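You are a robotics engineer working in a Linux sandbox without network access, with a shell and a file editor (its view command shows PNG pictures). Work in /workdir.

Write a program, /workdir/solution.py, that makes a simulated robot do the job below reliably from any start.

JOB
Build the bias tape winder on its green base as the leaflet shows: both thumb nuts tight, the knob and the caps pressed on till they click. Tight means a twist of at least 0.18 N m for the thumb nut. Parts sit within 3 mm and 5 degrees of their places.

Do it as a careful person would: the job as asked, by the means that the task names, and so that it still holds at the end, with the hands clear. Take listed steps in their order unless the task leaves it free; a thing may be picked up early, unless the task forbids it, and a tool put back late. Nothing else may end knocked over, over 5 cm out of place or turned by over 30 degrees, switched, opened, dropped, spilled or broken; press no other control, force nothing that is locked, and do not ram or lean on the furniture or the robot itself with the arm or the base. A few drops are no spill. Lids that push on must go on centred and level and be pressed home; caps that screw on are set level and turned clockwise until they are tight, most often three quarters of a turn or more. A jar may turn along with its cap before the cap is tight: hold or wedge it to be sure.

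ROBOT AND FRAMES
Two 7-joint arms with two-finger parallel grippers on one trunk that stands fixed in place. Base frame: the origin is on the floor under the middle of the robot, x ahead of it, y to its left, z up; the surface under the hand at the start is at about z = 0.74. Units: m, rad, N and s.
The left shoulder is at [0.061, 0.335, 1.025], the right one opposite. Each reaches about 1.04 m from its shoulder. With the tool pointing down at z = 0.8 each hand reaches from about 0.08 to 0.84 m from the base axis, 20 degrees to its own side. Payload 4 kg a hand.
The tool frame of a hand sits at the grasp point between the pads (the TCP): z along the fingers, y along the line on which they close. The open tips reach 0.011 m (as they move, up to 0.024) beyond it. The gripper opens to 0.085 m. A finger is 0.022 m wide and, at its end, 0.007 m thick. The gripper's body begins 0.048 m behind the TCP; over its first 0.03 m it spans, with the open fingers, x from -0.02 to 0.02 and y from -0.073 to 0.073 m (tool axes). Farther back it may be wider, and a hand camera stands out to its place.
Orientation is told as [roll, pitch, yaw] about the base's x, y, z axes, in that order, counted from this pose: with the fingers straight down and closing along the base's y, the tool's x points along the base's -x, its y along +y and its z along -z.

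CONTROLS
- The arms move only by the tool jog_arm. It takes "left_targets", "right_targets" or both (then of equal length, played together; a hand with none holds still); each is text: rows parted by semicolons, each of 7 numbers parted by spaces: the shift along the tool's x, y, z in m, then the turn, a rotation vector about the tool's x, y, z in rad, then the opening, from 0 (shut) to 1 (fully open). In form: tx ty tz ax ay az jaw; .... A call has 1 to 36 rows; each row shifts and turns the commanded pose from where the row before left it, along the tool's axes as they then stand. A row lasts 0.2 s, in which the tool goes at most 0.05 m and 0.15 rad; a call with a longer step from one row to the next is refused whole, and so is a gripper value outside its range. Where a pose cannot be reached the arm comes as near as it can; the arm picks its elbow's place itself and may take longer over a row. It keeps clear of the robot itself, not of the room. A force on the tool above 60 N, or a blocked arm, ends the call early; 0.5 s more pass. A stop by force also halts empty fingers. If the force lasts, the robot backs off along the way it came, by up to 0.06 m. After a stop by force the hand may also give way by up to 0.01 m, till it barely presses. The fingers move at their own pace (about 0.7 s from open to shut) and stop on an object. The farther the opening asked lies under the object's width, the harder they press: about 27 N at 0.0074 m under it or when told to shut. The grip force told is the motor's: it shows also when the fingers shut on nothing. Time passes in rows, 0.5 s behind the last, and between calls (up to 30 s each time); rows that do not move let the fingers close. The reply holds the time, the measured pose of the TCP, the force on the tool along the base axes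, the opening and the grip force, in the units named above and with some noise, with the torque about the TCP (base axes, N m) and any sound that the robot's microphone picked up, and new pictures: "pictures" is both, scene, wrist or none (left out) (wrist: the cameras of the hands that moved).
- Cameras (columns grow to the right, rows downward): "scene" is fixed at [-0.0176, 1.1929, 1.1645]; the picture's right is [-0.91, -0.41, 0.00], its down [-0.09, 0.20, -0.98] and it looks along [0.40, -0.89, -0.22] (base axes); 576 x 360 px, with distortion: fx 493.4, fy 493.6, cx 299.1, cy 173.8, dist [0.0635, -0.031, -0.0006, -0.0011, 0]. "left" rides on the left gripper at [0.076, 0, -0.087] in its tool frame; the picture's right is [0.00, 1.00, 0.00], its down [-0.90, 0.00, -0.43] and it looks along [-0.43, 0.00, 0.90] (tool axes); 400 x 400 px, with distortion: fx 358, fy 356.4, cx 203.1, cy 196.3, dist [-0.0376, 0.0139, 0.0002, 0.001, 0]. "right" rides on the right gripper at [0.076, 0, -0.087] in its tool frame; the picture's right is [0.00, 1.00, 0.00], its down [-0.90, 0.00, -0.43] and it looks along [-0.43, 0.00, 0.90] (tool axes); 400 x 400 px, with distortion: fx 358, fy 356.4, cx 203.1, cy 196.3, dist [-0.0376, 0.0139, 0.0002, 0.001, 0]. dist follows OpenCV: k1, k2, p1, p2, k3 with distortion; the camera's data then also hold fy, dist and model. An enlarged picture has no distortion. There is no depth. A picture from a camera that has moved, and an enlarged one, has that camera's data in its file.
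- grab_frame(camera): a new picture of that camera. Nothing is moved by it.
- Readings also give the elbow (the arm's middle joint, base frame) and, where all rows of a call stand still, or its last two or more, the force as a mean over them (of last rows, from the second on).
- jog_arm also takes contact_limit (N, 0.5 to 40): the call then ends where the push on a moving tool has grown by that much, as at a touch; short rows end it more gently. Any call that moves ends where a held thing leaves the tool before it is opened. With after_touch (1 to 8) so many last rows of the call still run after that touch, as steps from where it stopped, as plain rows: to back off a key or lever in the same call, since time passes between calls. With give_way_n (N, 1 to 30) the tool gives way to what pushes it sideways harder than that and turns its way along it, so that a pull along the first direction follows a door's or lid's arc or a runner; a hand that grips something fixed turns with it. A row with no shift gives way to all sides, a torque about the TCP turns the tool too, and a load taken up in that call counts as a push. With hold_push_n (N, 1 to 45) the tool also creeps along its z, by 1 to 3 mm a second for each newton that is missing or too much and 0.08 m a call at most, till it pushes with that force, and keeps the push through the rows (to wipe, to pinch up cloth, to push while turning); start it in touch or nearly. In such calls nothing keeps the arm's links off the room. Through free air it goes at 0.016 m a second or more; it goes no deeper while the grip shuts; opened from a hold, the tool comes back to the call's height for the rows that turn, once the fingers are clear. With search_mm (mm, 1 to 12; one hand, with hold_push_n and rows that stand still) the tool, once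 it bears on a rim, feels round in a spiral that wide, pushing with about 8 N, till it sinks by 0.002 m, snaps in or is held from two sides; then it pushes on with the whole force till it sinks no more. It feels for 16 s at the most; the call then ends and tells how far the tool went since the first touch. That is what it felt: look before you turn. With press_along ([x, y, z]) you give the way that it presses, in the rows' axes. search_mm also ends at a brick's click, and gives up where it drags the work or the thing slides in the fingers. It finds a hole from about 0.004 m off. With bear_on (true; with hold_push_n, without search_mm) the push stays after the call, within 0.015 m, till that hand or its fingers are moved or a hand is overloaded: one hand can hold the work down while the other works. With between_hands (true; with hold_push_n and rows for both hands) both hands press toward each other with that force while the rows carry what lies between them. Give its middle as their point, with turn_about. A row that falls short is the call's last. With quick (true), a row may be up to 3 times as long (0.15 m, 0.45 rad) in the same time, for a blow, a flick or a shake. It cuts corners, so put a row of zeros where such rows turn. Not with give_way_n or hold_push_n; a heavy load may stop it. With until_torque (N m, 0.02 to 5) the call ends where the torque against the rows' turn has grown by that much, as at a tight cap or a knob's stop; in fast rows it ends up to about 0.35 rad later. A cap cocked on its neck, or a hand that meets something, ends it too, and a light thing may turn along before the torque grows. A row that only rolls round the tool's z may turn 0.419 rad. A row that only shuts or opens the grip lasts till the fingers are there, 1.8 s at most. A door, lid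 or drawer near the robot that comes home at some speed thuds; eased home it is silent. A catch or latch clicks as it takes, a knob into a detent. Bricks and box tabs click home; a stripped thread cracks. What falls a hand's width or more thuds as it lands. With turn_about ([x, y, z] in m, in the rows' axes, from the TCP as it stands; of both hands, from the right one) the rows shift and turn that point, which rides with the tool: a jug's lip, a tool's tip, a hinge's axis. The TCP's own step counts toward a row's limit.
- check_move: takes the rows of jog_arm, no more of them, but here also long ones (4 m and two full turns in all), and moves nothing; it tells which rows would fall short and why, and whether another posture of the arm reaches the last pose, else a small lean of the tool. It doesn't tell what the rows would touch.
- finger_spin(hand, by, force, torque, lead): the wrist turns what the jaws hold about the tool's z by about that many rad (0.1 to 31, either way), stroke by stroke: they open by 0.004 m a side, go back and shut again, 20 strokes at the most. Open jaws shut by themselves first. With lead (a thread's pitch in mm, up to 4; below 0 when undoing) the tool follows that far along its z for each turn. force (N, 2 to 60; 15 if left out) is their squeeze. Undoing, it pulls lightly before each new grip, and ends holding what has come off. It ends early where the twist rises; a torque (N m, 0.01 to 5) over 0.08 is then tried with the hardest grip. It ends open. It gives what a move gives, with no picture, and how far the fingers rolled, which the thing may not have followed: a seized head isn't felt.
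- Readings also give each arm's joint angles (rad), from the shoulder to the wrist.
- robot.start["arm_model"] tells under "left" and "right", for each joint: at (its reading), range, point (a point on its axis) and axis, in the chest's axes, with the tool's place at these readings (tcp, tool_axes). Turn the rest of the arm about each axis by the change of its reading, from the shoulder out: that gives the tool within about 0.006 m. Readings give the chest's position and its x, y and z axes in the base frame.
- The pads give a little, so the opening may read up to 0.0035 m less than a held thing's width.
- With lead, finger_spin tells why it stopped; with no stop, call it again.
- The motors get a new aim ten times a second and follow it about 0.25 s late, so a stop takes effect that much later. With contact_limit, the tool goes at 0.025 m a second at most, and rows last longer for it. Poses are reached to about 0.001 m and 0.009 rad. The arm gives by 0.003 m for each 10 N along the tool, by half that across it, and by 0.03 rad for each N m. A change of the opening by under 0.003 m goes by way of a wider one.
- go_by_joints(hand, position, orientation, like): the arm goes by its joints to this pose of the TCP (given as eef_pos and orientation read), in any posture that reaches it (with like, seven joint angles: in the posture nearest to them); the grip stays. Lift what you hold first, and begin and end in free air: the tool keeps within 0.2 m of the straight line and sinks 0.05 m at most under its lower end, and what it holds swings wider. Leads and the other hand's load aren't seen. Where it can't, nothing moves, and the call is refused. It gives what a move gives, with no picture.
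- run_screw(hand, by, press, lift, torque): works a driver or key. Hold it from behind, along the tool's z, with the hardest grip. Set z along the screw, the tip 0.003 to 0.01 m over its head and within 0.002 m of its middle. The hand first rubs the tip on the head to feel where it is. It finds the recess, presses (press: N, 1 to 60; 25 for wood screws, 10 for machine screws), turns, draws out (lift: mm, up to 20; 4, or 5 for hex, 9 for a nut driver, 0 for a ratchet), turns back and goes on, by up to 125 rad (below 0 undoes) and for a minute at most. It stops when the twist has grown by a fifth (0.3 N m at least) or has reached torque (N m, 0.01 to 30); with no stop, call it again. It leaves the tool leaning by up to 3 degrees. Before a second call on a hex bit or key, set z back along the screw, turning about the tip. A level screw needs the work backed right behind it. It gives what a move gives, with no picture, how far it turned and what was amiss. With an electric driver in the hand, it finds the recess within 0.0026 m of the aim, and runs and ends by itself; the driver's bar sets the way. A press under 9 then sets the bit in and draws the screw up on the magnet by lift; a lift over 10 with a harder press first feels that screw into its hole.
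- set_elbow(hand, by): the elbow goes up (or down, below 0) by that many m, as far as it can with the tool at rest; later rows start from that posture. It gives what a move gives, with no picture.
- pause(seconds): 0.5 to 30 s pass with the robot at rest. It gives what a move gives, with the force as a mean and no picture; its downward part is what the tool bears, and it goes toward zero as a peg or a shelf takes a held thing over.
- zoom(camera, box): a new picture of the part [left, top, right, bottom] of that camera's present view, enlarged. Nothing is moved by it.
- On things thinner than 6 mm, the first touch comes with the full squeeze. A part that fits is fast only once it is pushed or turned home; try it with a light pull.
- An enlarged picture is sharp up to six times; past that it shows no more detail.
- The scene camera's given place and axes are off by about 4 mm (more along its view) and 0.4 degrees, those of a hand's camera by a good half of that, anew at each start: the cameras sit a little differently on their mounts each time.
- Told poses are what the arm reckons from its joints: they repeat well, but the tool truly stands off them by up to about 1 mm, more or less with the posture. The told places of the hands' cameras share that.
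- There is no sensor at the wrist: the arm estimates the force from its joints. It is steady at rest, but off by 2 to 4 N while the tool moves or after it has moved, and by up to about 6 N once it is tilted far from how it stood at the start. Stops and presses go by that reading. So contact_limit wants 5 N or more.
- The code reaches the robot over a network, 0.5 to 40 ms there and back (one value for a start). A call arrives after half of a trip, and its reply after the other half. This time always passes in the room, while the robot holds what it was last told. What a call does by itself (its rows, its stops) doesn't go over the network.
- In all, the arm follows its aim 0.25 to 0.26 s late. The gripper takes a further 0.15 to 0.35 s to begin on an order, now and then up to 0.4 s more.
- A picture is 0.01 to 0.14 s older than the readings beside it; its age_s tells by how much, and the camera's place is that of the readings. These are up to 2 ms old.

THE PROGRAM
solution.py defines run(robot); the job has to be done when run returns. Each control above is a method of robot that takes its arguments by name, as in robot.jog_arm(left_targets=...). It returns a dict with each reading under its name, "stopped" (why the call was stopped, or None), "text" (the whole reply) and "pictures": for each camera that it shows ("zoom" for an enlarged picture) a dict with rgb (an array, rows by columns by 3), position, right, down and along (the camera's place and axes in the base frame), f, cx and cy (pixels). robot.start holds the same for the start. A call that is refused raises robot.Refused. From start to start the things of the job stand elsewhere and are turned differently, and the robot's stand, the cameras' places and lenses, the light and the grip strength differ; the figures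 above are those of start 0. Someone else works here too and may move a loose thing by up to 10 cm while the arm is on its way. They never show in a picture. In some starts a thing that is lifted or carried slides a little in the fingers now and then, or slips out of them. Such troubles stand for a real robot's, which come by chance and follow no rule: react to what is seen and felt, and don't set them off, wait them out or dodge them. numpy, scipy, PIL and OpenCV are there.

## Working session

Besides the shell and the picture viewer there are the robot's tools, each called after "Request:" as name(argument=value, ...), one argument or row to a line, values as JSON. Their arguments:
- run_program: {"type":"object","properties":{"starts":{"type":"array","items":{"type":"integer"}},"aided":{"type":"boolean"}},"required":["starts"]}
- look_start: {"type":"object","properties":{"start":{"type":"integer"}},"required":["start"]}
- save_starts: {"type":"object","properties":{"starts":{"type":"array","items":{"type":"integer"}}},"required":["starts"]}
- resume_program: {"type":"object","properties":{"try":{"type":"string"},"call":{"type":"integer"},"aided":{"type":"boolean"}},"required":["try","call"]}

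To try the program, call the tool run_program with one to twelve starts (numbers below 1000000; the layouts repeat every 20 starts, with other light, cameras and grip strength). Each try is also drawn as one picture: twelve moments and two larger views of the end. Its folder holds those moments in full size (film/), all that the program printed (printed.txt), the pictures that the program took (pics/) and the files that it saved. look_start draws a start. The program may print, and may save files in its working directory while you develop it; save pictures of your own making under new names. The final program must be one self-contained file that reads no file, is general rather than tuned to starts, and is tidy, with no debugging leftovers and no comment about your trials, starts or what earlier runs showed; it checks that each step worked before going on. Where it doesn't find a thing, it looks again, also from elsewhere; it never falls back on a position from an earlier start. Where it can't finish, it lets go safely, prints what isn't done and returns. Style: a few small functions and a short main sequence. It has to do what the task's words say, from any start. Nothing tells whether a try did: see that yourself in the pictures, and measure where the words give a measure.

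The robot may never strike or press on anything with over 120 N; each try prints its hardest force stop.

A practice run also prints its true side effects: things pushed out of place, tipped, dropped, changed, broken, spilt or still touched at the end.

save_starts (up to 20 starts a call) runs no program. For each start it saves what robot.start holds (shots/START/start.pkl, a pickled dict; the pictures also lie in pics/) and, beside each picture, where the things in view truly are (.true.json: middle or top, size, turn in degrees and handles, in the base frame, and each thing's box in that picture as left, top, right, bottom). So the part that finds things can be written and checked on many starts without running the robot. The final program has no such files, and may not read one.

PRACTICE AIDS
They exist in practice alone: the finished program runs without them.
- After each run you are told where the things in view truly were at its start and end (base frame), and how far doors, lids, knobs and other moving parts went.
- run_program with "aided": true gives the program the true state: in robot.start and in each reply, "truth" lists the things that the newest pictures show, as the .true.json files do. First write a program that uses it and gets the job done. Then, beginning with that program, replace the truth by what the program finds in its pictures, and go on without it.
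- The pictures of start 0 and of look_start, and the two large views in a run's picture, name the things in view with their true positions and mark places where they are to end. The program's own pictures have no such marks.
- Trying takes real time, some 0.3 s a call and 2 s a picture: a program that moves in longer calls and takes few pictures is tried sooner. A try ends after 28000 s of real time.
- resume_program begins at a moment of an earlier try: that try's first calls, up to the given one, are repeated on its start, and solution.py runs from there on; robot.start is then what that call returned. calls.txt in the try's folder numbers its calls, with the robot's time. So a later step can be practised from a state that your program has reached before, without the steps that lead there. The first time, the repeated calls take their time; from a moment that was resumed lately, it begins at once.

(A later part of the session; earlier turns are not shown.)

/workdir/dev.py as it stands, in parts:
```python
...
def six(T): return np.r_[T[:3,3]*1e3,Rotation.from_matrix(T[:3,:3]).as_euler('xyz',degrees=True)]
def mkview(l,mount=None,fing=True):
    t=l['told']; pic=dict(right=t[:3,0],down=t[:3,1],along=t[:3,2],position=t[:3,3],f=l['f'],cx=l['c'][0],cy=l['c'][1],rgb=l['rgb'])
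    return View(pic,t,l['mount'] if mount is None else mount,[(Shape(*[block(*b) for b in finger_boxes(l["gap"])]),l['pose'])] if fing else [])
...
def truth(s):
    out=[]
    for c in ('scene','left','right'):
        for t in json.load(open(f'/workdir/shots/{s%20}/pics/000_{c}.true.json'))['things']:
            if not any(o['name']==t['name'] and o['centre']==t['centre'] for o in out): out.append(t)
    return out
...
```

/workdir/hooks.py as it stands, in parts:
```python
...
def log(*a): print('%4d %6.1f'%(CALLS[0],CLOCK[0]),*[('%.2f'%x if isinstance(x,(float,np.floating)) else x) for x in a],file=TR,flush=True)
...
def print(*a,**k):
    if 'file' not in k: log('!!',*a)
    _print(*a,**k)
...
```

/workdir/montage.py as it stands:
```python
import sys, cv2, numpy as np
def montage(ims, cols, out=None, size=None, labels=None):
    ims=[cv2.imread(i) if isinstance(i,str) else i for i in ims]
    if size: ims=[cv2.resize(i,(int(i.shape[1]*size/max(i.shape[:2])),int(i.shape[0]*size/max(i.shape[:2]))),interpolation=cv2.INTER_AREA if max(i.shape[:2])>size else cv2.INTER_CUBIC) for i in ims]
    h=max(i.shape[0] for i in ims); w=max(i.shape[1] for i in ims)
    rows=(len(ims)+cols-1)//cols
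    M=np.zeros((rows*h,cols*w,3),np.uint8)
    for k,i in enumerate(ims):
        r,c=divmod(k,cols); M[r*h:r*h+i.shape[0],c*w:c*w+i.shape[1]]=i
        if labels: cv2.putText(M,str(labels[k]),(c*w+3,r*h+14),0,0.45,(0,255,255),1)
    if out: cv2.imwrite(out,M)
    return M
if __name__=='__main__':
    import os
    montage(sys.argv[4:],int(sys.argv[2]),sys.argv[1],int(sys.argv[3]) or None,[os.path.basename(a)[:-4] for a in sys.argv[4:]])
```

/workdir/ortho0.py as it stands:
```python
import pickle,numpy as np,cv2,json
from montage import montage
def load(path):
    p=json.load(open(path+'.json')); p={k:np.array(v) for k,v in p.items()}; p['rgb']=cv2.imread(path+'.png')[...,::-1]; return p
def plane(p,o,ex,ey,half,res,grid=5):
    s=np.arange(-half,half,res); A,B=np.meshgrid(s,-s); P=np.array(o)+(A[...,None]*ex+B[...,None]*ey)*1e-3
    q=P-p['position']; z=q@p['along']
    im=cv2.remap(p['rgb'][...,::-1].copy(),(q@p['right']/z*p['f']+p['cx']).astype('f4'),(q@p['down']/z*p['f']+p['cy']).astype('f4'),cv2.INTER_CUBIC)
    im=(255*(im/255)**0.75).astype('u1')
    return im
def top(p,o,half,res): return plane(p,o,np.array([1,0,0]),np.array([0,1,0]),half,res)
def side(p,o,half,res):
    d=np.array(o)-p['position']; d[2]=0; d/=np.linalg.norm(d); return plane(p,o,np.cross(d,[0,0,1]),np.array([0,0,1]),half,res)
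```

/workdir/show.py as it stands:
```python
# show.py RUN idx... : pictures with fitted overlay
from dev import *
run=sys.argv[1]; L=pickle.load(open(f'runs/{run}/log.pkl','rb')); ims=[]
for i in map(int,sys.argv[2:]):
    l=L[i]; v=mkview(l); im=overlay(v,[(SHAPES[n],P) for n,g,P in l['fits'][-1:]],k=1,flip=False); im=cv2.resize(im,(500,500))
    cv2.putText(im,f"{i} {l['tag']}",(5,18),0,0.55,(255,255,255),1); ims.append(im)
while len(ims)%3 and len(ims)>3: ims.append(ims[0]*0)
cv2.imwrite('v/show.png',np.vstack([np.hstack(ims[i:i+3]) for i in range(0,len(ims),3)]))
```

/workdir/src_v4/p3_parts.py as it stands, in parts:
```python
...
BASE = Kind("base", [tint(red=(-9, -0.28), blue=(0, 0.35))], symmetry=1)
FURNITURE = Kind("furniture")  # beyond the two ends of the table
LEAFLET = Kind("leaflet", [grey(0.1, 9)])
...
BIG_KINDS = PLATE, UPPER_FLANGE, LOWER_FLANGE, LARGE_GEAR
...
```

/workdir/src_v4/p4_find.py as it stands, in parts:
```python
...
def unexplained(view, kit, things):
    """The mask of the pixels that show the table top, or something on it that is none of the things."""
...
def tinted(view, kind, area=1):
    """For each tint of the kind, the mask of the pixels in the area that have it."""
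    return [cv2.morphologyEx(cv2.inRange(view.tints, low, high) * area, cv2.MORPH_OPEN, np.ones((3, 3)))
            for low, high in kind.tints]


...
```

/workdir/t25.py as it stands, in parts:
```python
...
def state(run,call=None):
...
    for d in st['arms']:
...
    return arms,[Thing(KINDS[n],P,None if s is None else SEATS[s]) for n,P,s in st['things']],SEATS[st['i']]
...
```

```bash
cd /workdir && python show.py 028_start122 27 33 39 58 59 61; sed -n '/===== 4 /,$p' runs/028_start122/trace.txt | cut -c1-175 | sed -n '24,36p;88,112p'; grep "sunk short\|plan " runs/028_start122/trace.txt | tail -18 | cut -c1-170
```

```text
 171  406.9   > jog_arm {'contact_limit': 9} z 843.1 F [1.5, 0.3, 1.4] T [-0.12, 0.2, -0.26] gap 23.50 37.00 stopped in row 5 (left hand): CONTACT
 171  406.9   sunk short 38.54 F [1.5, 0.3, 1.4] gap 23.50 37.00
 173  408.6   fit 40 check_hold l agr 0.59 d [-0.6 -0.   1.7  0.  -0.4 -0.1]
 175  412.3   > jog_arm {'contact_limit': 9} z 842.8 F [-0.3, 0.2, 1.9] T [-0.15, 0.11, -0.22] gap 23.50 36.60 stopped in row 5 (left hand): CONTACT
 175  412.3   sunk short 40.11 F [-0.3, 0.2, 1.9] gap 23.50 36.60
 177  414.0   fit 41 check_hold l agr 0.58 d [ 0.2 -0.  -0.   0.  -0.6 -0. ]
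 179  417.6   > jog_arm {'contact_limit': 9} z 842.6 F [1.1, 0.4, 2.0] T [-0.04, 0.11, -0.25] gap 23.50 36.90 stopped in row 4 (left hand): CONTACT
 179  417.6   sunk short 39.90 F [1.1, 0.4, 2.0] gap 23.50 36.90
 181  419.3   fit 42 check_hold l agr 0.59 d [ 0.2 -0.1 -0.1  0.  -0.6 -0. ]
 183  423.1   > jog_arm {'contact_limit': 9} z 842.8 F [0.1, -0.2, 1.4] T [-0.1, 0.08, -0.24] gap 23.50 36.60 stopped in row 5 (left hand): CONTACT
 183  423.1   sunk short 40.02 F [0.1, -0.2, 1.4] gap 23.50 36.60
 185  424.8   fit 43 check_hold l agr 0.59 d [ 0.2 -0.   0.2  0.  -0.6  0.1]
 187  428.9   > jog_arm {'contact_limit': 9} z 842.5 F [0.4, 0.5, 1.2] T [-0.14, 0.07, -0.23] gap 23.50 36.90 stopped in row 5 (left hand): CONTACT
 291  629.5   fit 66 inspect l agr 0.55 d [-0.1 -0.   0.8 -0.2 -0.   0.7]
 291  629.5 !! the idler gear does not show in its place; looking for it
 305  649.5   locate 67 idler gear from [566.  56. 794.] at [566.  56. 794.] tilt 3 agr [0.64 0.63 0.66]
 305  649.5   state
 309  672.6   fit 70 inspect l agr 0.47 d [ 0.1  0.1 -0.   0.  -0.  -0.1]
 309  672.6   plan left 0.28 leans [0.05 0.  ] drop 0 at [566.2  56.6 783.1  -3.1   0.5 117. ] to [  8.1   0.   10.    0.    0.  174.1]
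 313  681.7   fit 71 inspect l agr 0.62 d [-0.1 -0.3 -0.   0.   0.  -0.1]
 317  690.1   fit 72 check_hold l agr 0.62 d [ 0.1  0.3 -0.6  0.  -0.5 -0.3]
 319  696.0   > jog_arm {'contact_limit': 9} z 819.0 F [-0.2, 0.3, 3.2] T [0.06, 0.1, -0.24] gap 23.50 36.80 stopped in row 16 (left hand): CONTACT
 320  697.5   > jog_arm {'contact_limit': 9} z 819.0 F [0.6, 0.2, 1.9] T [0.15, 0.17, -0.26] gap 23.50 36.10 stopped in row 5 (left hand): CONTACT
 320  697.5   sunk short 18.50 F [0.6, 0.2, 1.9] gap 23.50 36.10
 323  700.1   fit 73 inspect l agr 0.49 d [-0.2 -0.2  0.9 -0.1 -0.1  0.7]
 323  700.1 !! the idler gear does not show in its place; looking for it
 337  720.3   locate 74 idler gear from [566.  57. 793.] at [566.  57. 794.] tilt 3 agr [0.63 0.64 0.62]
 337  720.3   state
 341  745.2   fit 77 inspect l agr 0.48 d [-0.2  0.1 -0.  -0.  -0.   0.2]
 341  745.2   plan left 0.26 leans [0.06 0.  ] drop 0 at [566.5  56.9 783.1  -3.2   0.6 116.9] to [   8.1    0.    10.     0.     0.  -137.1]
 345  756.5   fit 78 inspect l agr 0.68 d [-0.3  0.2  0.   0.  -0.   0. ]
 349  764.5   fit 79 check_hold l agr 0.59 d [ 0.3  0.1 -0.5 -0.  -0.2 -0.1]
 351  770.1   > jog_arm {'contact_limit': 9} z 818.6 F [1.0, -0.2, 2.2] T [-0.05, 0.03, -0.15] gap 24.10 37.00 stopped in row 15 (left hand): CONTACT
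 352  771.5   > jog_arm {'contact_limit': 9} z 818.6 F [-0.9, 0.3, 2.2] T [0.04, -0.05, -0.11] gap 24.10 37.00 stopped in row 5 (left hand): CONTACT
 352  771.5   sunk short 18.79 F [-0.9, 0.3, 2.2] gap 24.10 37.00
 355  774.3   fit 80 inspect l agr 0.55 d [-0.5 -0.1  0.9 -0.2 -0.1  0.2]
 355  774.3 !! the idler gear does not show in its place; looking for it
 369  794.0   locate 81 idler gear from [566.  57. 793.] at [566.  56. 794.] tilt 3 agr [0.62 0.65 0.62]
 251  547.9   sunk short 38.24 F [0.7, -1.3, -0.8] gap 24.10 38.10
 256  556.9   sunk short 19.24 F [2.9, -4.1, 0.7] gap 24.10 38.10
 277  602.3   plan left 0.26 leans [0.05 0.  ] drop 0 at [566.3  56.9 783.1  -3.1   0.6 117.1] to [   8.1    0.    10.     0.     0.  -136.9]
 288  626.7   sunk short 18.71 F [1.4, -0.1, 1.7] gap 24.10 39.10
 309  672.6   plan left 0.28 leans [0.05 0.  ] drop 0 at [566.2  56.6 783.1  -3.1   0.5 117. ] to [  8.1   0.   10.    0.    0.  174.1]
 320  697.5   sunk short 18.50 F [0.6, 0.2, 1.9] gap 23.50 36.10
 341  745.2   plan left 0.26 leans [0.06 0.  ] drop 0 at [566.5  56.9 783.1  -3.2   0.6 116.9] to [   8.1    0.    10.     0.     0.  -137.1]
 352  771.5   sunk short 18.79 F [-0.9, 0.3, 2.2] gap 24.10 37.00
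 373  817.8   plan left 0.26 leans [0.05 0.  ] drop 0 at [566.3  56.6 783.1  -1.4   2.6 165.5] to [   8.1    0.    10.     0.     0.  -120.5]
 384  842.4   sunk short 18.13 F [-0.3, 0.2, 3.1] gap 23.10 36.00
 405  891.4   plan left 0.26 leans [0.06 0.  ] drop 0 at [566.4  56.9 782.8  -2.8  -1.9  67.9] to [  8.1   0.   10.    0.    0.  124.9]
 416  916.4   sunk short 18.36 F [1.8, -0.3, 1.1] gap 23.50 38.90
 437  967.1   plan left 0.27 leans [0.05 0.  ] drop 0 at [566.1  56.8 782.4  -0.1  -3.   18.5] to [  8.1   0.   10.    0.    0.  124.7]
 448  993.2   sunk short 17.96 F [0.4, -0.2, 1.4] gap 23.50 37.40
 469 1043.3   plan left 0.27 leans [0.05 0.  ] drop 0 at [566.2  56.6 782.6  -1.    2.5 165. ] to [   8.1    0.    10.     0.     0.  -120.9]
 480 1068.7   sunk short 18.14 F [0.3, 0.2, 2.3] gap 23.10 35.70
 501 1119.1   plan left 0.26 leans [0.06 0.  ] drop 0 at [566.3  56.8 782.7   3.    1.7 -96.8] to [  8.1   0.   10.    0.    0.  -39.2]
 512 1144.0   sunk short 18.22 F [1.2, 0.3, 1.9] gap 24.10 39.20
```

View /workdir/v/show.png

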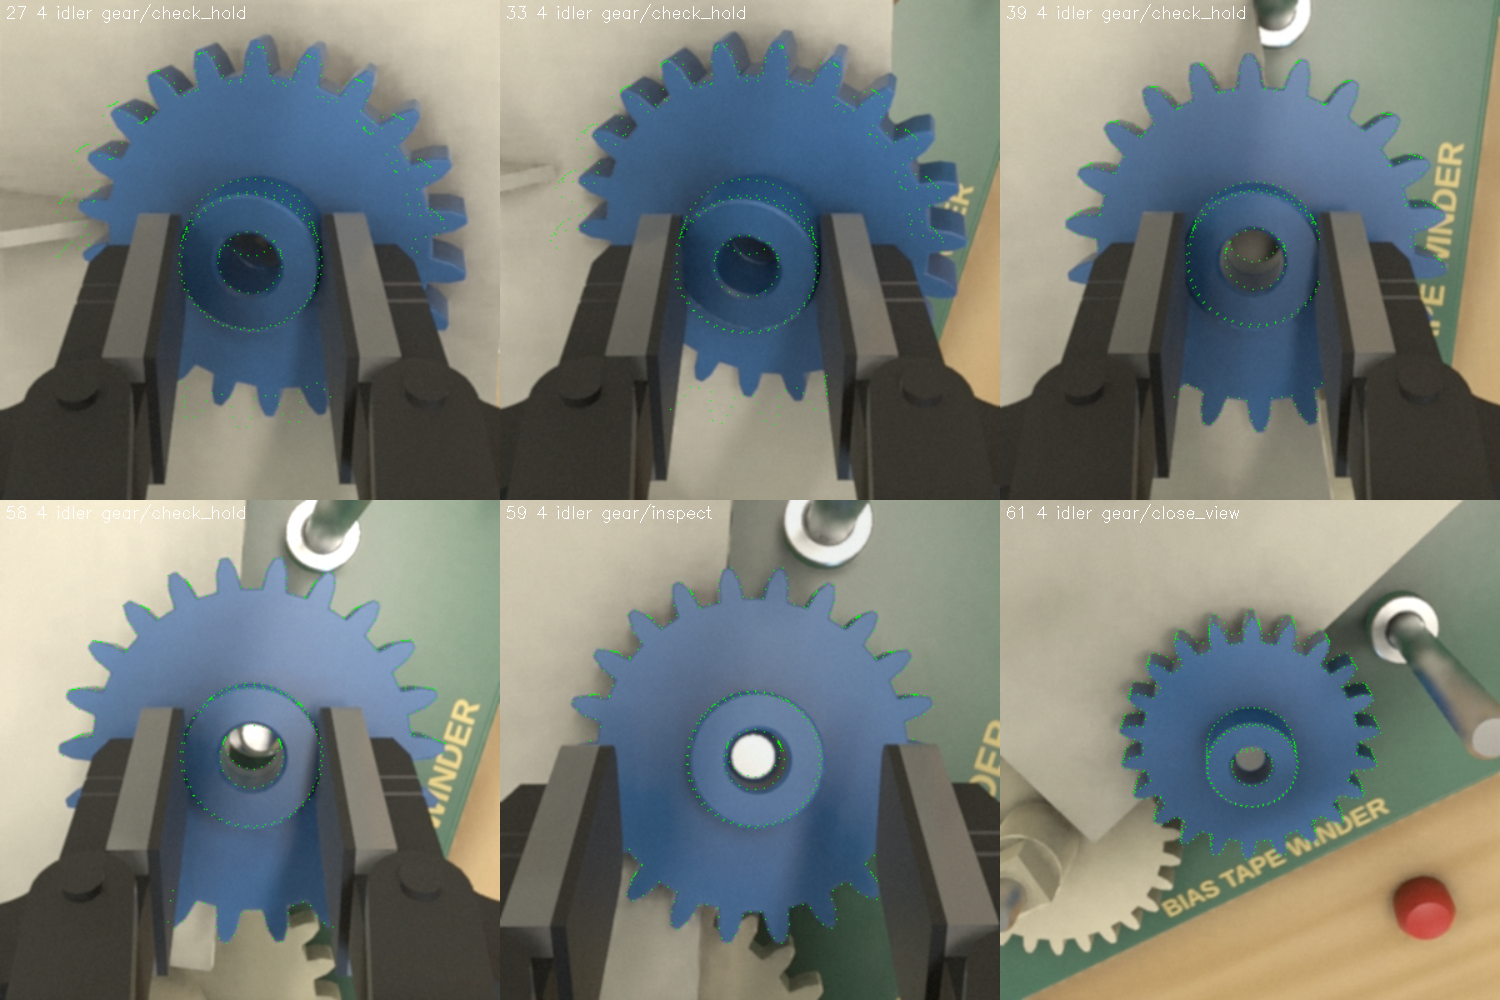

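View /workdir/runs/028_start122/film.png

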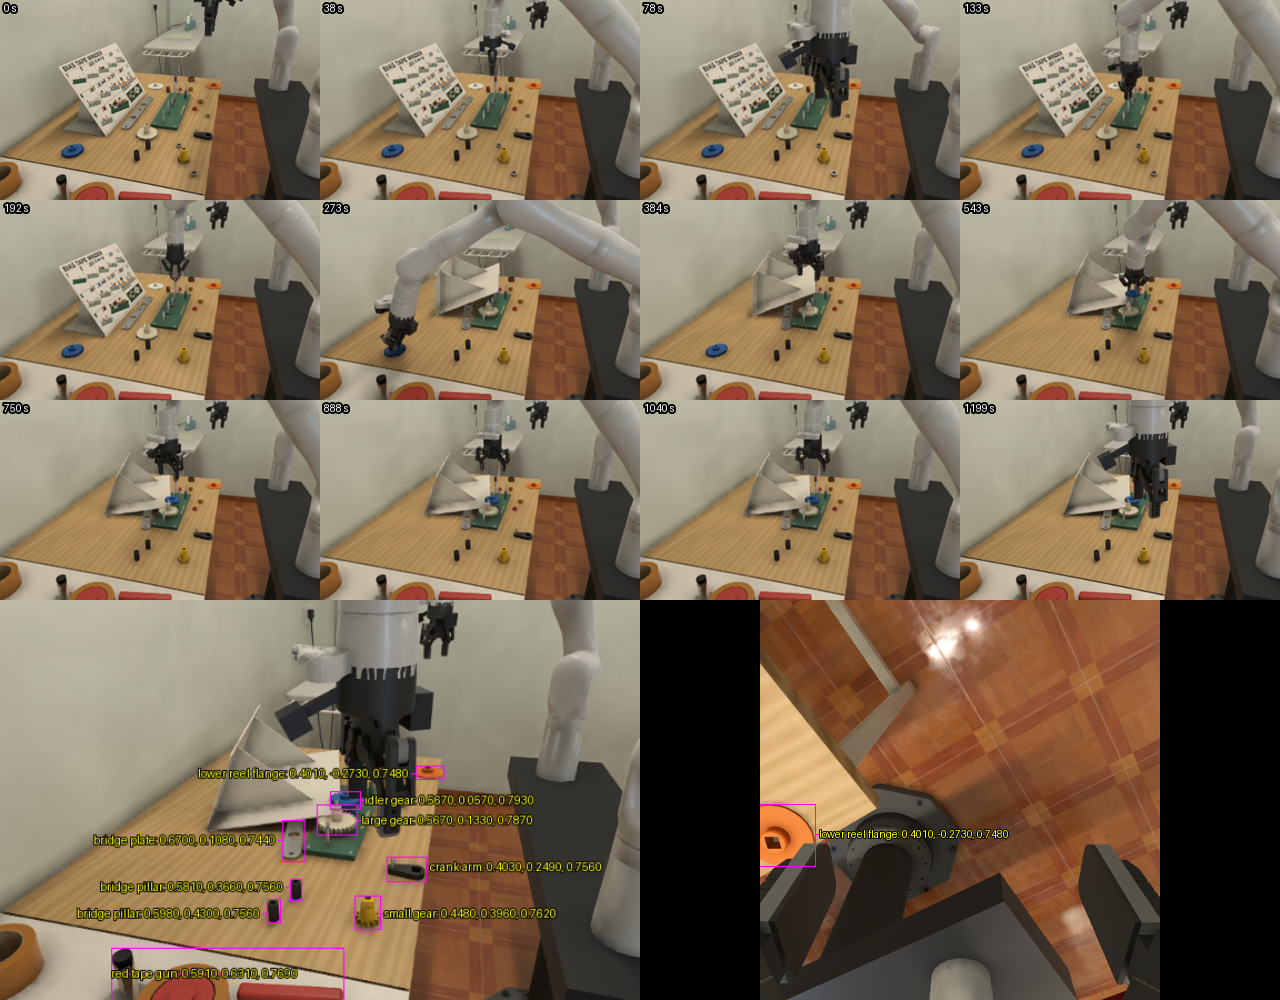

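```bash
cd /workdir && python show.py 028_start122 24 25 26 28 29 30; sed -n '1,/===== 4 /p' runs/028_start122/trace.txt | cut -c1-175
```

```text
  46   78.9 found 19 [array([566. ,  64.7, -90.1]), array([568.8,  65.2, -90.2])]
  46   78.9 ===== 0 thrust collar real 268
  46   78.9   state
  46   78.9   plan left 0.46 leans [0. 0.] drop 0 at [398.3  90.3 740.    0.   -0.    1.8] to [-67.8   0.    0.    0.    0.  105. ]
  52  122.6   fit 13 inspect l agr 0.79 d [-0.   0.1  0.   0.  -0.   0.9]
  56  130.6   fit 14 check_hold l agr 0.64 d [ 0.5  0.2 -0.3 -0.  -1.5  0.1]
  59  141.2   sunk short -0.32 F [-4.5, -0.6, 3.3] gap 19.70 36.10
  62  144.5   fit 15 inspect l agr 0.65 d [-0.  -0.3 -0.3  0.1 -0.   0.2]
  62  144.5 mounted thrust collar [-67.   -2.2   1.7  -0.1   0.  105.3]
  62  144.5 ===== 1 thrust collar real 355
  62  144.5   state
  62  144.5   plan left 0.45 leans [0. 0.] drop 0 at [477.9 329.5 740.   -0.    0.    1.1] to [ 8.1  0.   0.   0.   0.  90. ]
  66  152.8   fit 16 inspect l agr 0.88 d [-0.4 -0.2 -0.   0.   0.  -0.3]
  70  162.4   fit 17 check_hold l agr 0.63 d [-0.2  0.2  0.3 -0.  -0.7 -0. ]
  72  170.2   sunk short 0.44 F [-0.6, -2.5, 1.0] gap 20.10 40.30
  75  173.0   fit 18 inspect l agr 0.64 d [ 0.1 -0.1  0.9  0.   0.   0.9]
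  75  173.0 mounted thrust collar [ 8.  -2.3  1.9  0.  -0.  91.1]
  75  173.0 ===== 2 thrust collar real 399
  75  173.0   state
  75  173.0   plan left 0.65 leans [0. 0.] drop 30 at [405.8 452.8 740.   -0.    0.    0.3] to [60.1  0.   0.   0.   0.  45. ]
  79  180.9   fit 19 inspect l agr 0.74 d [-0.2 -0.   0.  -0.  -0.  -0.3]
  83  192.2   fit 20 check_hold l agr 0.61 d [-0.7  0.2  1.  -0.  -0.3  0.1]
  86  203.0   sunk short -1.51 F [-0.4, 0.3, 1.3] gap 20.10 39.60
  89  205.8   fit 21 inspect l agr 0.62 d [ 0.1  0.1  1.  -0.   0.  -0.1]
  89  205.8 mounted thrust collar [61.2 -2.2  3.   0.  -0.  45. ]
  89  205.8 ===== 3 large gear real 462
  89  205.8   state
  89  205.8   plan left 0.07 leans [0. 0.] drop 0 at [612.1 285.3 740.   -0.    0.   19.8] to [-67.8   0.   10.    0.    0.   90. ]
  93  214.0   fit 22 inspect l agr 0.58 d [-0.4 -0.1  0.  -0.  -0.  -0.1]
  97  224.0   fit 23 check_hold l agr 0.55 d [-0.7  0.1  0.5 -0.  -0.   0.1]
  99  233.5   sunk short 0.44 F [1.4, 0.3, 0.0] gap 23.10 38.00
 102  236.3   fit 24 inspect l agr 0.60 d [ 0.5  0.1 -1.3 -0.1 -0.  -0.3]
 102  236.3 mounted large gear [-67.6  -2.6  11.7   0.    0.1  89.9]
 102  236.3 ===== 4 idler gear real 524
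```

View /workdir/v/show.png

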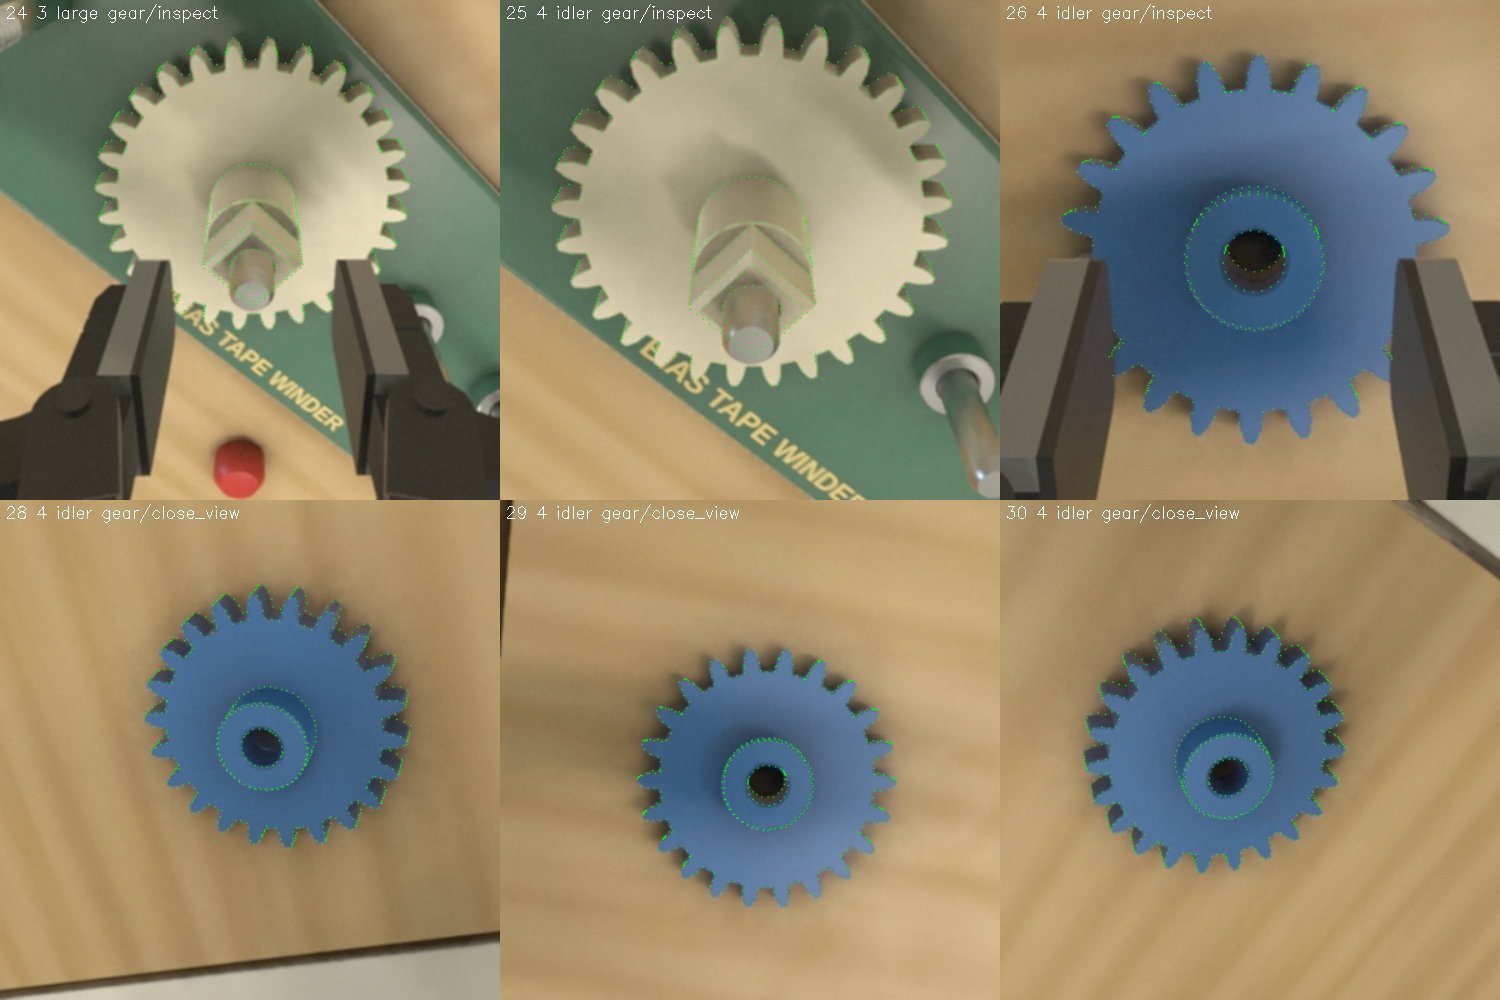

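```bash
cd /workdir && cat > t36.py <<'E'
from dev import *
for r in sorted(glob.glob('runs/02[78]_start*'),key=lambda r:int(r.split('start')[1])%20):
    s=int(r.split('start')[1]); st=pickle.load(open(r+'/states.pkl','rb')); st=pickle.loads(st[min(st)])
    lf=[P for n,P,_ in st['things'] if n=='leaflet']; t=[t for t in truth(s) if 'leaflet' in t['name']]
    print(s,[six(P)[[0,1,5]].round() for P in lf],[(x['centre'],x['size'],x['yaw']) for x in t])
E
python t36.py; sed -n '105,116p' runs/028_start122/calls.txt | cut -c1-300; cat t25.py
```

```text
100 [array([729., -64., -91.])] []
120 [array([730., -61., -91.])] []
121 [array([ 729., -163.,  -91.])] []
101 [array([ 729., -164.,  -91.])] []
122 [array([687.,  56., -92.])] []
102 [array([757., 157., -92.])] []
103 [array([766., 149., -93.])] []
104 [array([772.,  54., -90.])] []
105 [array([ 668., -172.,  -94.])] []
125 [array([ 668., -172.,  -94.])] []
106 [array([790.,  29., -90.])] []
107 [array([730.,  58., -92.])] []
108 [array([832.,  18., -90.])] []
109 [array([734.,  16., -88.])] []
110 [array([ 784., -111.,  -88.])] []
111 [array([773.,  55., -90.])] []
112 [array([778., 149., -91.])] []
113 [array([772., -11., -89.])] []
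114 [array([ 813., -111.,  -92.])] []
115 [array([730., 107., -88.])] []
116 [array([791., 142., -90.])] []
117 [array([731., -76., -87.])] []
118 [array([ 776., -200.,  -94.])] []
119 [array([737., -31., -89.])] []
105 242.7 s jog_arm
106 242.7 s zoom
107 247.0 s jog_arm
108 250.5 s jog_arm
109 252.2 s jog_arm
110 252.2 s zoom
111 255.7 s jog_arm
112 257.2 s jog_arm
113 264.4 s jog_arm
114 264.4 s zoom
115 272.5 s jog_arm
116 274.7 s jog_arm
# replan from the last saved state of runs
from dev import *
KINDS={k.name:k for k in (BASE,LEAFLET,FURNITURE)+BIG_KINDS+SMALL_KINDS}
def state(run,call=None):
    S=pickle.load(open(f'runs/{run}/states.pkl','rb')); st=pickle.loads(S[max(c for c in S if c<=(call or 1e9))]); arms=[]
    for d in st['arms']:
        a=Arm.__new__(Arm); a.misses=[]; vars(a).update(d); arms.append(a)
    return arms,[Thing(KINDS[n],P,None if s is None else SEATS[s]) for n,P,s in st['things']],SEATS[st['i']]
if __name__=='__main__':
  for run in sys.argv[1:]:
    run,*c=run.split(':'); arms,th,seat=state(run,*map(int,c))
    for part in [t for t in th if t.kind is seat.kind and not t.seat]:
        if part.kind.reversible and part.place[2,2]<0: m=pose(*part.kind.shape.middle); part.place=part.place@m@pose(roll=np.pi)@inv(m)
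        t0=time.time(); p=plan_to_seat(arms,th,part,seat,pose(*np.r_[seat.at or (-24,0),seat.foot]*MM)); w='direct'
        if not p:
            p=plan_detour(arms,th,part); w='detour' if p else 'NONE'
        print(run,part.kind.name,six(inv(th[0].place)@part.place),w,'%.0fs'%(time.time()-t0),*((p.arm.name,round(p.cost,1),np.array([tilt_of(part.place@p.grip),tilt_of(p.goal@p.grip)]),round(p.width*1e3),round(p.drop*1e3),six(p.goal)) if p else ()),flush=True)
```

```bash
cd /workdir && cat > t37.py <<'E'
from t25 import *
def survey_views(run):
    L=pickle.load(open(f'runs/{run}/log.pkl','rb')); arms,th,_=state(run,min(pickle.load(open(f'runs/{run}/states.pkl','rb'))))
    ov=[l for l in L if l['tag']=='/overview']; k=[i for i,l in enumerate(L) if l['tag']=='/survey']
    ls=L[k[0]-4:k[0]]+L[k[2]-4:k[2]]
    return [mkview(l,arms[l['arm']=='right'].mount) for l in ls],th
if __name__=='__main__':
    V,th=survey_views(sys.argv[1]); th=[t for t in th if t.kind in (BASE,FURNITURE)+BIG_KINDS]; ims=[]
    for v in V:
        m=tinted(v,LEAFLET,unexplained(v,th[0].place,th))[0]; im=v.rgb[...,::-1].copy()
        cv2.drawContours(im,cv2.findContours(m,cv2.RETR_EXTERNAL,1)[0],-1,(255,0,255),1); ims.append(im)
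    cv2.imwrite('v/a.png',np.vstack([np.hstack(ims[:4]),np.hstack(ims[4:])]))
E
python t37.py 028_start122
```

```text
(no output)
```

View /workdir/v/a.png

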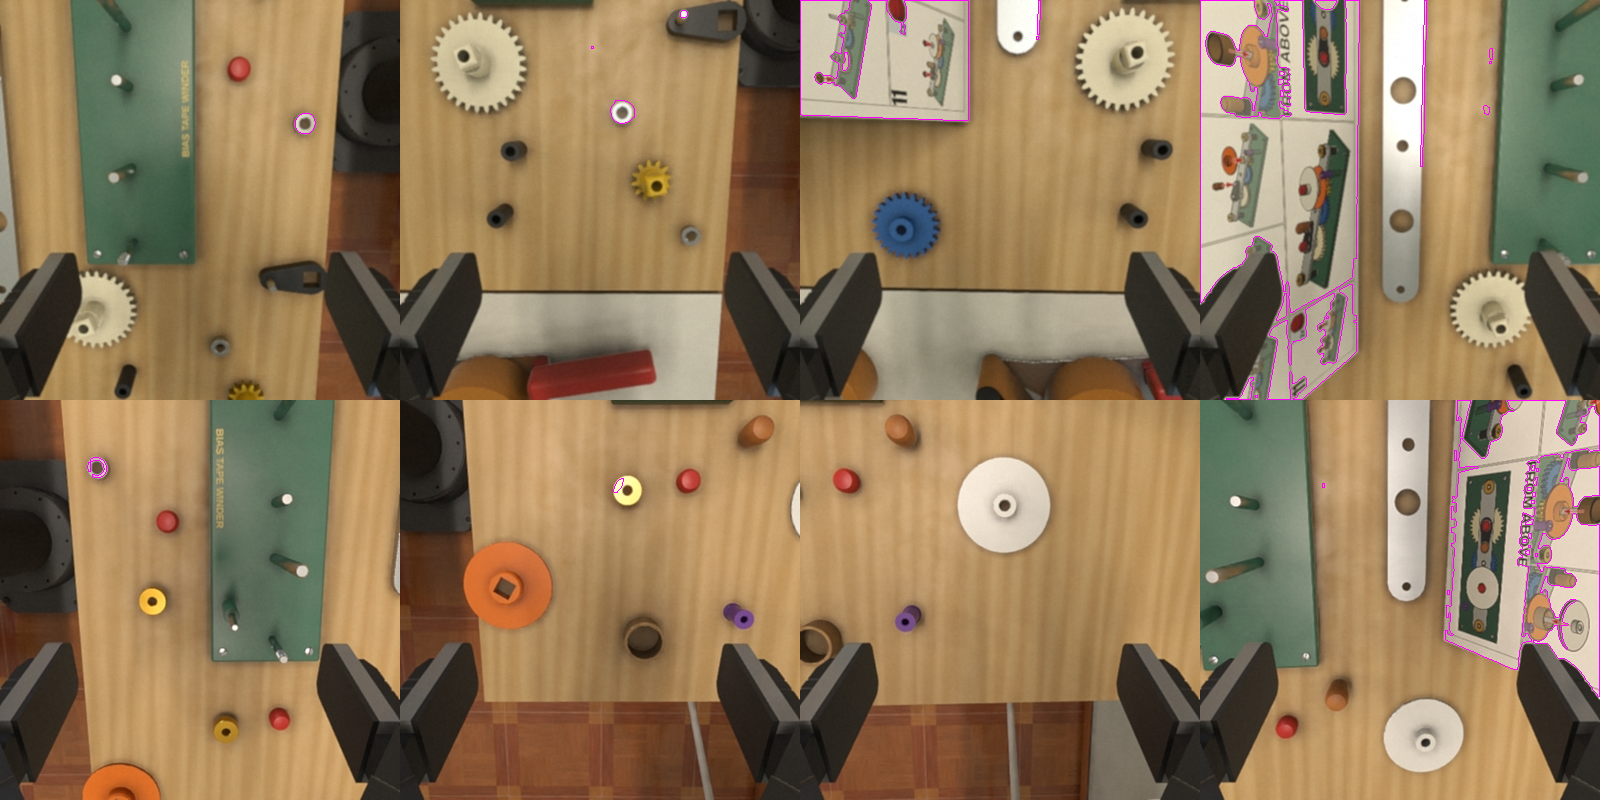

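```bash
cd /workdir && wc -l src/*.py && cat src/p0*.py src/p4*.py
```

```text
   83 src/p0_head.py
  169 src/p1_shapes.py
  186 src/p2_vision.py
  108 src/p3_parts.py
  172 src/p4_find.py
  188 src/p5_arm.py
  182 src/p6_plan.py
  458 src/p7_task.py
 1546 total
"""Builds the bias tape winder on its green base, in the order of the leaflet.

Every part has a small shape model. Fitting its edges to the hand cameras' pictures tells
where it lies, how it sits in the fingers and whether it has gone to its place.
Poses are 4 x 4 matrices. Lengths are in m, except in the shape tables, which are in mm.
"""
import re
from dataclasses import dataclass
from functools import cache, cached_property
from itertools import islice, product

import cv2
import numpy as np
from numpy.linalg import inv, norm
from scipy.spatial.transform import Rotation

MM = 0.001
TURN = 2 * np.pi
TABLE_Z = 0.74
BASE_Z = TABLE_Z + 0.014


class Trouble(Exception):
    """A step did not work out."""


class Lost(Exception):
    """A part is not where it was thought to be."""


# ---------------------------------------------------------------- poses

def pose(x=0.0, y=0.0, z=0.0, roll=0.0, pitch=0.0, yaw=0.0):
    matrix = np.eye(4)
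    matrix[:3, :3] = Rotation.from_euler("xyz", [roll, pitch, yaw]).as_matrix()
    matrix[:3, 3] = x, y, z
    return matrix


def apply(matrix, points):
    return np.asarray(points, float) @ matrix[:3, :3].T + matrix[:3, 3]


def nudged(matrix, shift=(0, 0, 0), turn=(0, 0, 0)):
    """The pose shifted, and turned about its own origin, both along the outer axes."""
    result = matrix.copy()
    result[:3, :3] = Rotation.from_rotvec(turn).as_matrix() @ matrix[:3, :3]
    result[:3, 3] += shift
    return result


def raised(matrix, by):
    return nudged(matrix, (0, 0, by))


def at_height(matrix, z):
    return raised(matrix, z - matrix[2, 3])


def yaw_of(matrix):
    return np.arctan2(matrix[1, 0], matrix[0, 0])


def tilt_of(matrix):
    return np.arccos(np.clip(matrix[2, 2], -1, 1))


def turn_of(matrix):
    return Rotation.from_matrix(matrix[:3, :3]).as_rotvec()


def apart(a, b):
    return norm(a[:3, 3] - b[:3, 3])


def wrapped(angle, period=TURN):
    return (angle + period / 2) % period - period / 2


def unit(vectors):
    return vectors / (norm(vectors, axis=-1, keepdims=True) + 1e-12)


# ---------------------------------------------------------------- finding things in pictures

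TABLE_TOP = (-0.448, -0.197), (0.464, 0.42)  # two corners, in the axes of the base that is screwed to it


def unexplained(view, kit, things):
    """The mask of the pixels that show the table top, or something on it that is none of the things."""
    pixels = np.dstack(np.meshgrid(*map(np.arange, view.rgb.shape[1::-1])))
    area = cv2.inRange(apply(inv(kit), view.on_level(pixels, TABLE_Z))[..., :2], *TABLE_TOP) // 255
    for thing in things:
        for loft in thing.kind.shape.lofts if thing.kind is not FURNITURE else ():
            outline = cv2.convexHull(view.pixels(apply(thing.place, loft.rings.reshape(-1, 3))).astype(np.int32))
            cv2.polylines(cv2.fillConvexPoly(area, outline, 0), [outline], True, 0, 3)
    return area


def tinted(view, kind, area=1):
    """For each tint of the kind, the mask of the pixels in the area that have it."""
    return [cv2.morphologyEx(cv2.inRange(view.tints, low, high) * area, cv2.MORPH_OPEN, np.ones((3, 3)))
            for low, high in kind.tints]


def stray_edges(view, kit, things):
    """The mask of the edges over the table that belong to none of the things."""
    area = unexplained(view, kit, [thing for thing in things if thing.kind is LEAFLET])
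    for thing in things:
        for pixel in view.pixels(view.edges(thing.kind.shape, thing.place)[0]) if thing.kind is not LEAFLET else ():
            cv2.circle(area, np.rint(pixel).astype(int), 4, 0, -1)
    return cv2.morphologyEx(area * (norm(view.grain(0), axis=2) > 60), cv2.MORPH_CLOSE, np.ones((7, 7)))


def patches(view, masks, z):
    """The outlines of the patches in the masks, on the level z."""
    return [view.on_level(outline[:, 0], z) for mask in masks
            for outline in cv2.findContours(mask, cv2.RETR_EXTERNAL, cv2.CHAIN_APPROX_NONE)[0] if len(outline) > 25]


def spins(kind, place):
    """The pose turned about the thing's middle, in fine steps till it looks the same again."""
    period = TURN / kind.symmetry if kind.symmetry else 0
    count = int(period * kind.shape.size[0] / (10 * MM))
    middle = pose(*kind.shape.middle)
    return [place @ middle @ pose(yaw=step * period / (2 * count + 1)) @ inv(middle) for step in range(-count, count + 1)]


def lying(kind, middle, tilt):
    """The poses of a part with its middle at a point, at one tilt and turned every way."""
    count = 37 if kind.symmetry or tilt % 180 else 1
    return [pose(*middle, np.radians(tilt), 0, step * TURN / count) @ pose(*-kind.shape.middle) for step in range(count)]


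def set_on(shape, place, level=TABLE_Z):
    """The pose raised or lowered till the shape rests on the level."""
    return raised(place, level - apply(place, shape.corners)[:, 2].min())


def guesses_from(patch, kind, level, topples):
    """The poses in which a thing of this kind could make the patch. A long thing may show one end only."""
    shape = kind.shape
    (x, y), sides, angle = cv2.minAreaRect(patch[:, :2].astype(np.float32))
    narrowest = shape.size.min() if topples else shape.size[1]
    if not (0.4 * shape.size[0] < max(sides) < 2.2 * shape.radius + 0.012 and 0.55 * narrowest < min(sides)):
        return []
    from_middle = pose(*-shape.middle[:2])
    if shape.radius < 0.1:
        toppled = [set_on(shape, place, level) for tilt in topples for place in lying(kind, (x, y, 0), tilt)]
        return spins(kind, pose(x, y, level) @ from_middle) + toppled
    yaw, slack = np.radians(angle + 90 * (sides[1] > sides[0])), (shape.size[0] - max(sides)) / 2
    return [pose(x, y, level, yaw=yaw + flip + twist) @ pose(end * slack) @ from_middle
            for flip in (0, np.pi) for end in (-1, 1) for twist in (-0.02, 0, 0.02)]


def in_phase(view, kind, place):
    """The pose of a gear, turned by whole teeth so that its square hub agrees with the view too."""
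    if kind.teeth <= kind.symmetry:
        return place
    most = kind.teeth // kind.symmetry // 2
    phases = [place @ pose(yaw=tooth * TURN / kind.teeth) for tooth in range(-most, most + 1)]
    return search(view, SHAPES["square hub"], phases, 0)


def spot(view, kind, masks, level=TABLE_Z, topples=()):
    """Where the masks may cover a thing of this kind: pairs of agreement and pose."""
    for patch in patches(view, masks, level + kind.shape.body[:, 2].mean()):
        guesses = guesses_from(patch, kind, level, topples)
        if guesses:
            place = fit([view], kind.shape, search(view, kind.shape, guesses, 10 * MM, 1.1 * MM), spans=(1.2, 0.7))
            yield view.agreement(kind.shape, place), place


def locate(views, part):
    """The pose of a part, however it lies, from close pictures taken from several sides."""
    shape, middle, found = part.kind.shape, pose(*part.kind.shape.middle), []
    for tilt in (0, *part.kind.topples):
        place = part.place
        for reach in (25 * MM, 8 * MM):
            guesses = lying(part.kind, apply(place, shape.middle), tilt)
            place = triangulate(views, shape, guesses if shape.radius < 0.1 else [place, place @ pose(yaw=np.pi)], reach)
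        found.append((1.1, fit(views, shape, place, ON_ANY_LEVEL)))
        for step in (8, 6, 5, 4, 3, 2):
            turns = np.r_[np.zeros((1, 3)), np.eye(3), -np.eye(3)] * step * MM / shape.radius
            place = triangulate(views, shape, [place @ nudged(middle, turn=turn) @ inv(middle) for turn in turns], 8 * MM)
        if part.kind.reversible and place[2, 2] < 0:
            place = place @ middle @ pose(roll=np.pi) @ inv(middle)
        found.append((1, fit(views, shape, place, ANYHOW, FROM_AFAR)))
    return max(found, key=lambda pair: pair[0] * sum(view.support(shape, pair[1])[0] for view in views))[1]


def missing(kind, things):
    return sum(seat.kind is kind for seat in SEATS) - sum(thing.kind is kind for thing in things)


def clashes(part, things):
    """Whether the part would share its room with one of the things."""
    body = apply(part.place, part.kind.shape.body)
    return any(thing.kind.shape.holds(apply(inv(thing.place), body)).mean() > 0.15 for thing in things)


def fallen(kind, place, things):
    """The pose in which a part would end if it sank straight down, onto one of the things or the table."""
    lowest = set_on(kind.shape, place)
    for height in np.arange(0.11, 0, -0.004):
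        if clashes(Thing(kind, raised(lowest, height - 0.008)), things):
            return raised(lowest, height)
    return lowest


def find_parts(views, kind, kit, things):
    """Adds to the things the parts of this kind that stand upright in the views."""
    found = [pair for view in views for pair in spot(view, kind, tinted(view, kind, unexplained(view, kit, things)))]
    for agreement, place in sorted(found, key=lambda pair: -pair[0]):
        twin = any(thing.kind is kind and apart(thing.place, place) < kind.shape.size[0] for thing in things)
        if missing(kind, things) and agreement > 0.28 and not twin:
            things.append(Thing(kind, place))


def sightings(view, kind, things):
    """Where the view may show a missing part, on the table or on top of the winder, the likeliest first."""
    kit, twins = things[0].place, [thing for thing in things if thing.kind is kind]
    masks = [mask for known in (things, things[1:]) for mask in tinted(view, kind, unexplained(view, kit, known))]
    low = spot(view, kind, masks + [stray_edges(view, kit, things)], TABLE_Z, kind.topples)
    high = [(agreement, place) for agreement, place in
            spot(view, kind, tinted(view, kind, unexplained(view, kit, twins)), BASE_Z + 0.04, kind.topples)
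            if room(BASE.shape.box, kit, [place[:3, 3]]) < 0.01]
    likely = []
    for agreement, place in sorted([*low, *high], key=lambda pair: -pair[0]):
        if agreement > 0.2 and not clashes(Thing(kind, place), likely):
            likely.append(Thing(kind, place))
    return likely


def find_leaflet(views, kit, things):
    """Adds the leaflet to the things: its foot is the straight front edge of what is white behind the base."""
    white = [patch for view in views for patch in patches(view, tinted(view, LEAFLET, unexplained(view, kit, things)), TABLE_Z)
             if norm(np.ptp(patch, axis=0)) > 0.06 and patch[:, 0].min() > kit[0, 3] + 0.1]
    if white:
        edges = []
        for yaw in np.arange(-0.3, 0.3, 0.005) + yaw_of(kit):
            points = apply(pose(yaw=-yaw), np.concatenate(white))
            edges.append((points[points[:, 1] < np.percentile(points[:, 1], 0.3) + 5 * MM], yaw))
        edge, yaw = max(edges, key=lambda pair: len(pair[0]))
        things.append(Thing(LEAFLET, pose(yaw=yaw) @ pose(*(edge.min(0) + edge.max(0)) / 2)))


def identify(views, kit, things):
    for kind in BIG_KINDS:
        find_parts(views, kind, kit, things)
    find_leaflet(views, kit, things)
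    for kind in SMALL_KINDS:
        find_parts(views, kind, kit, things)
```

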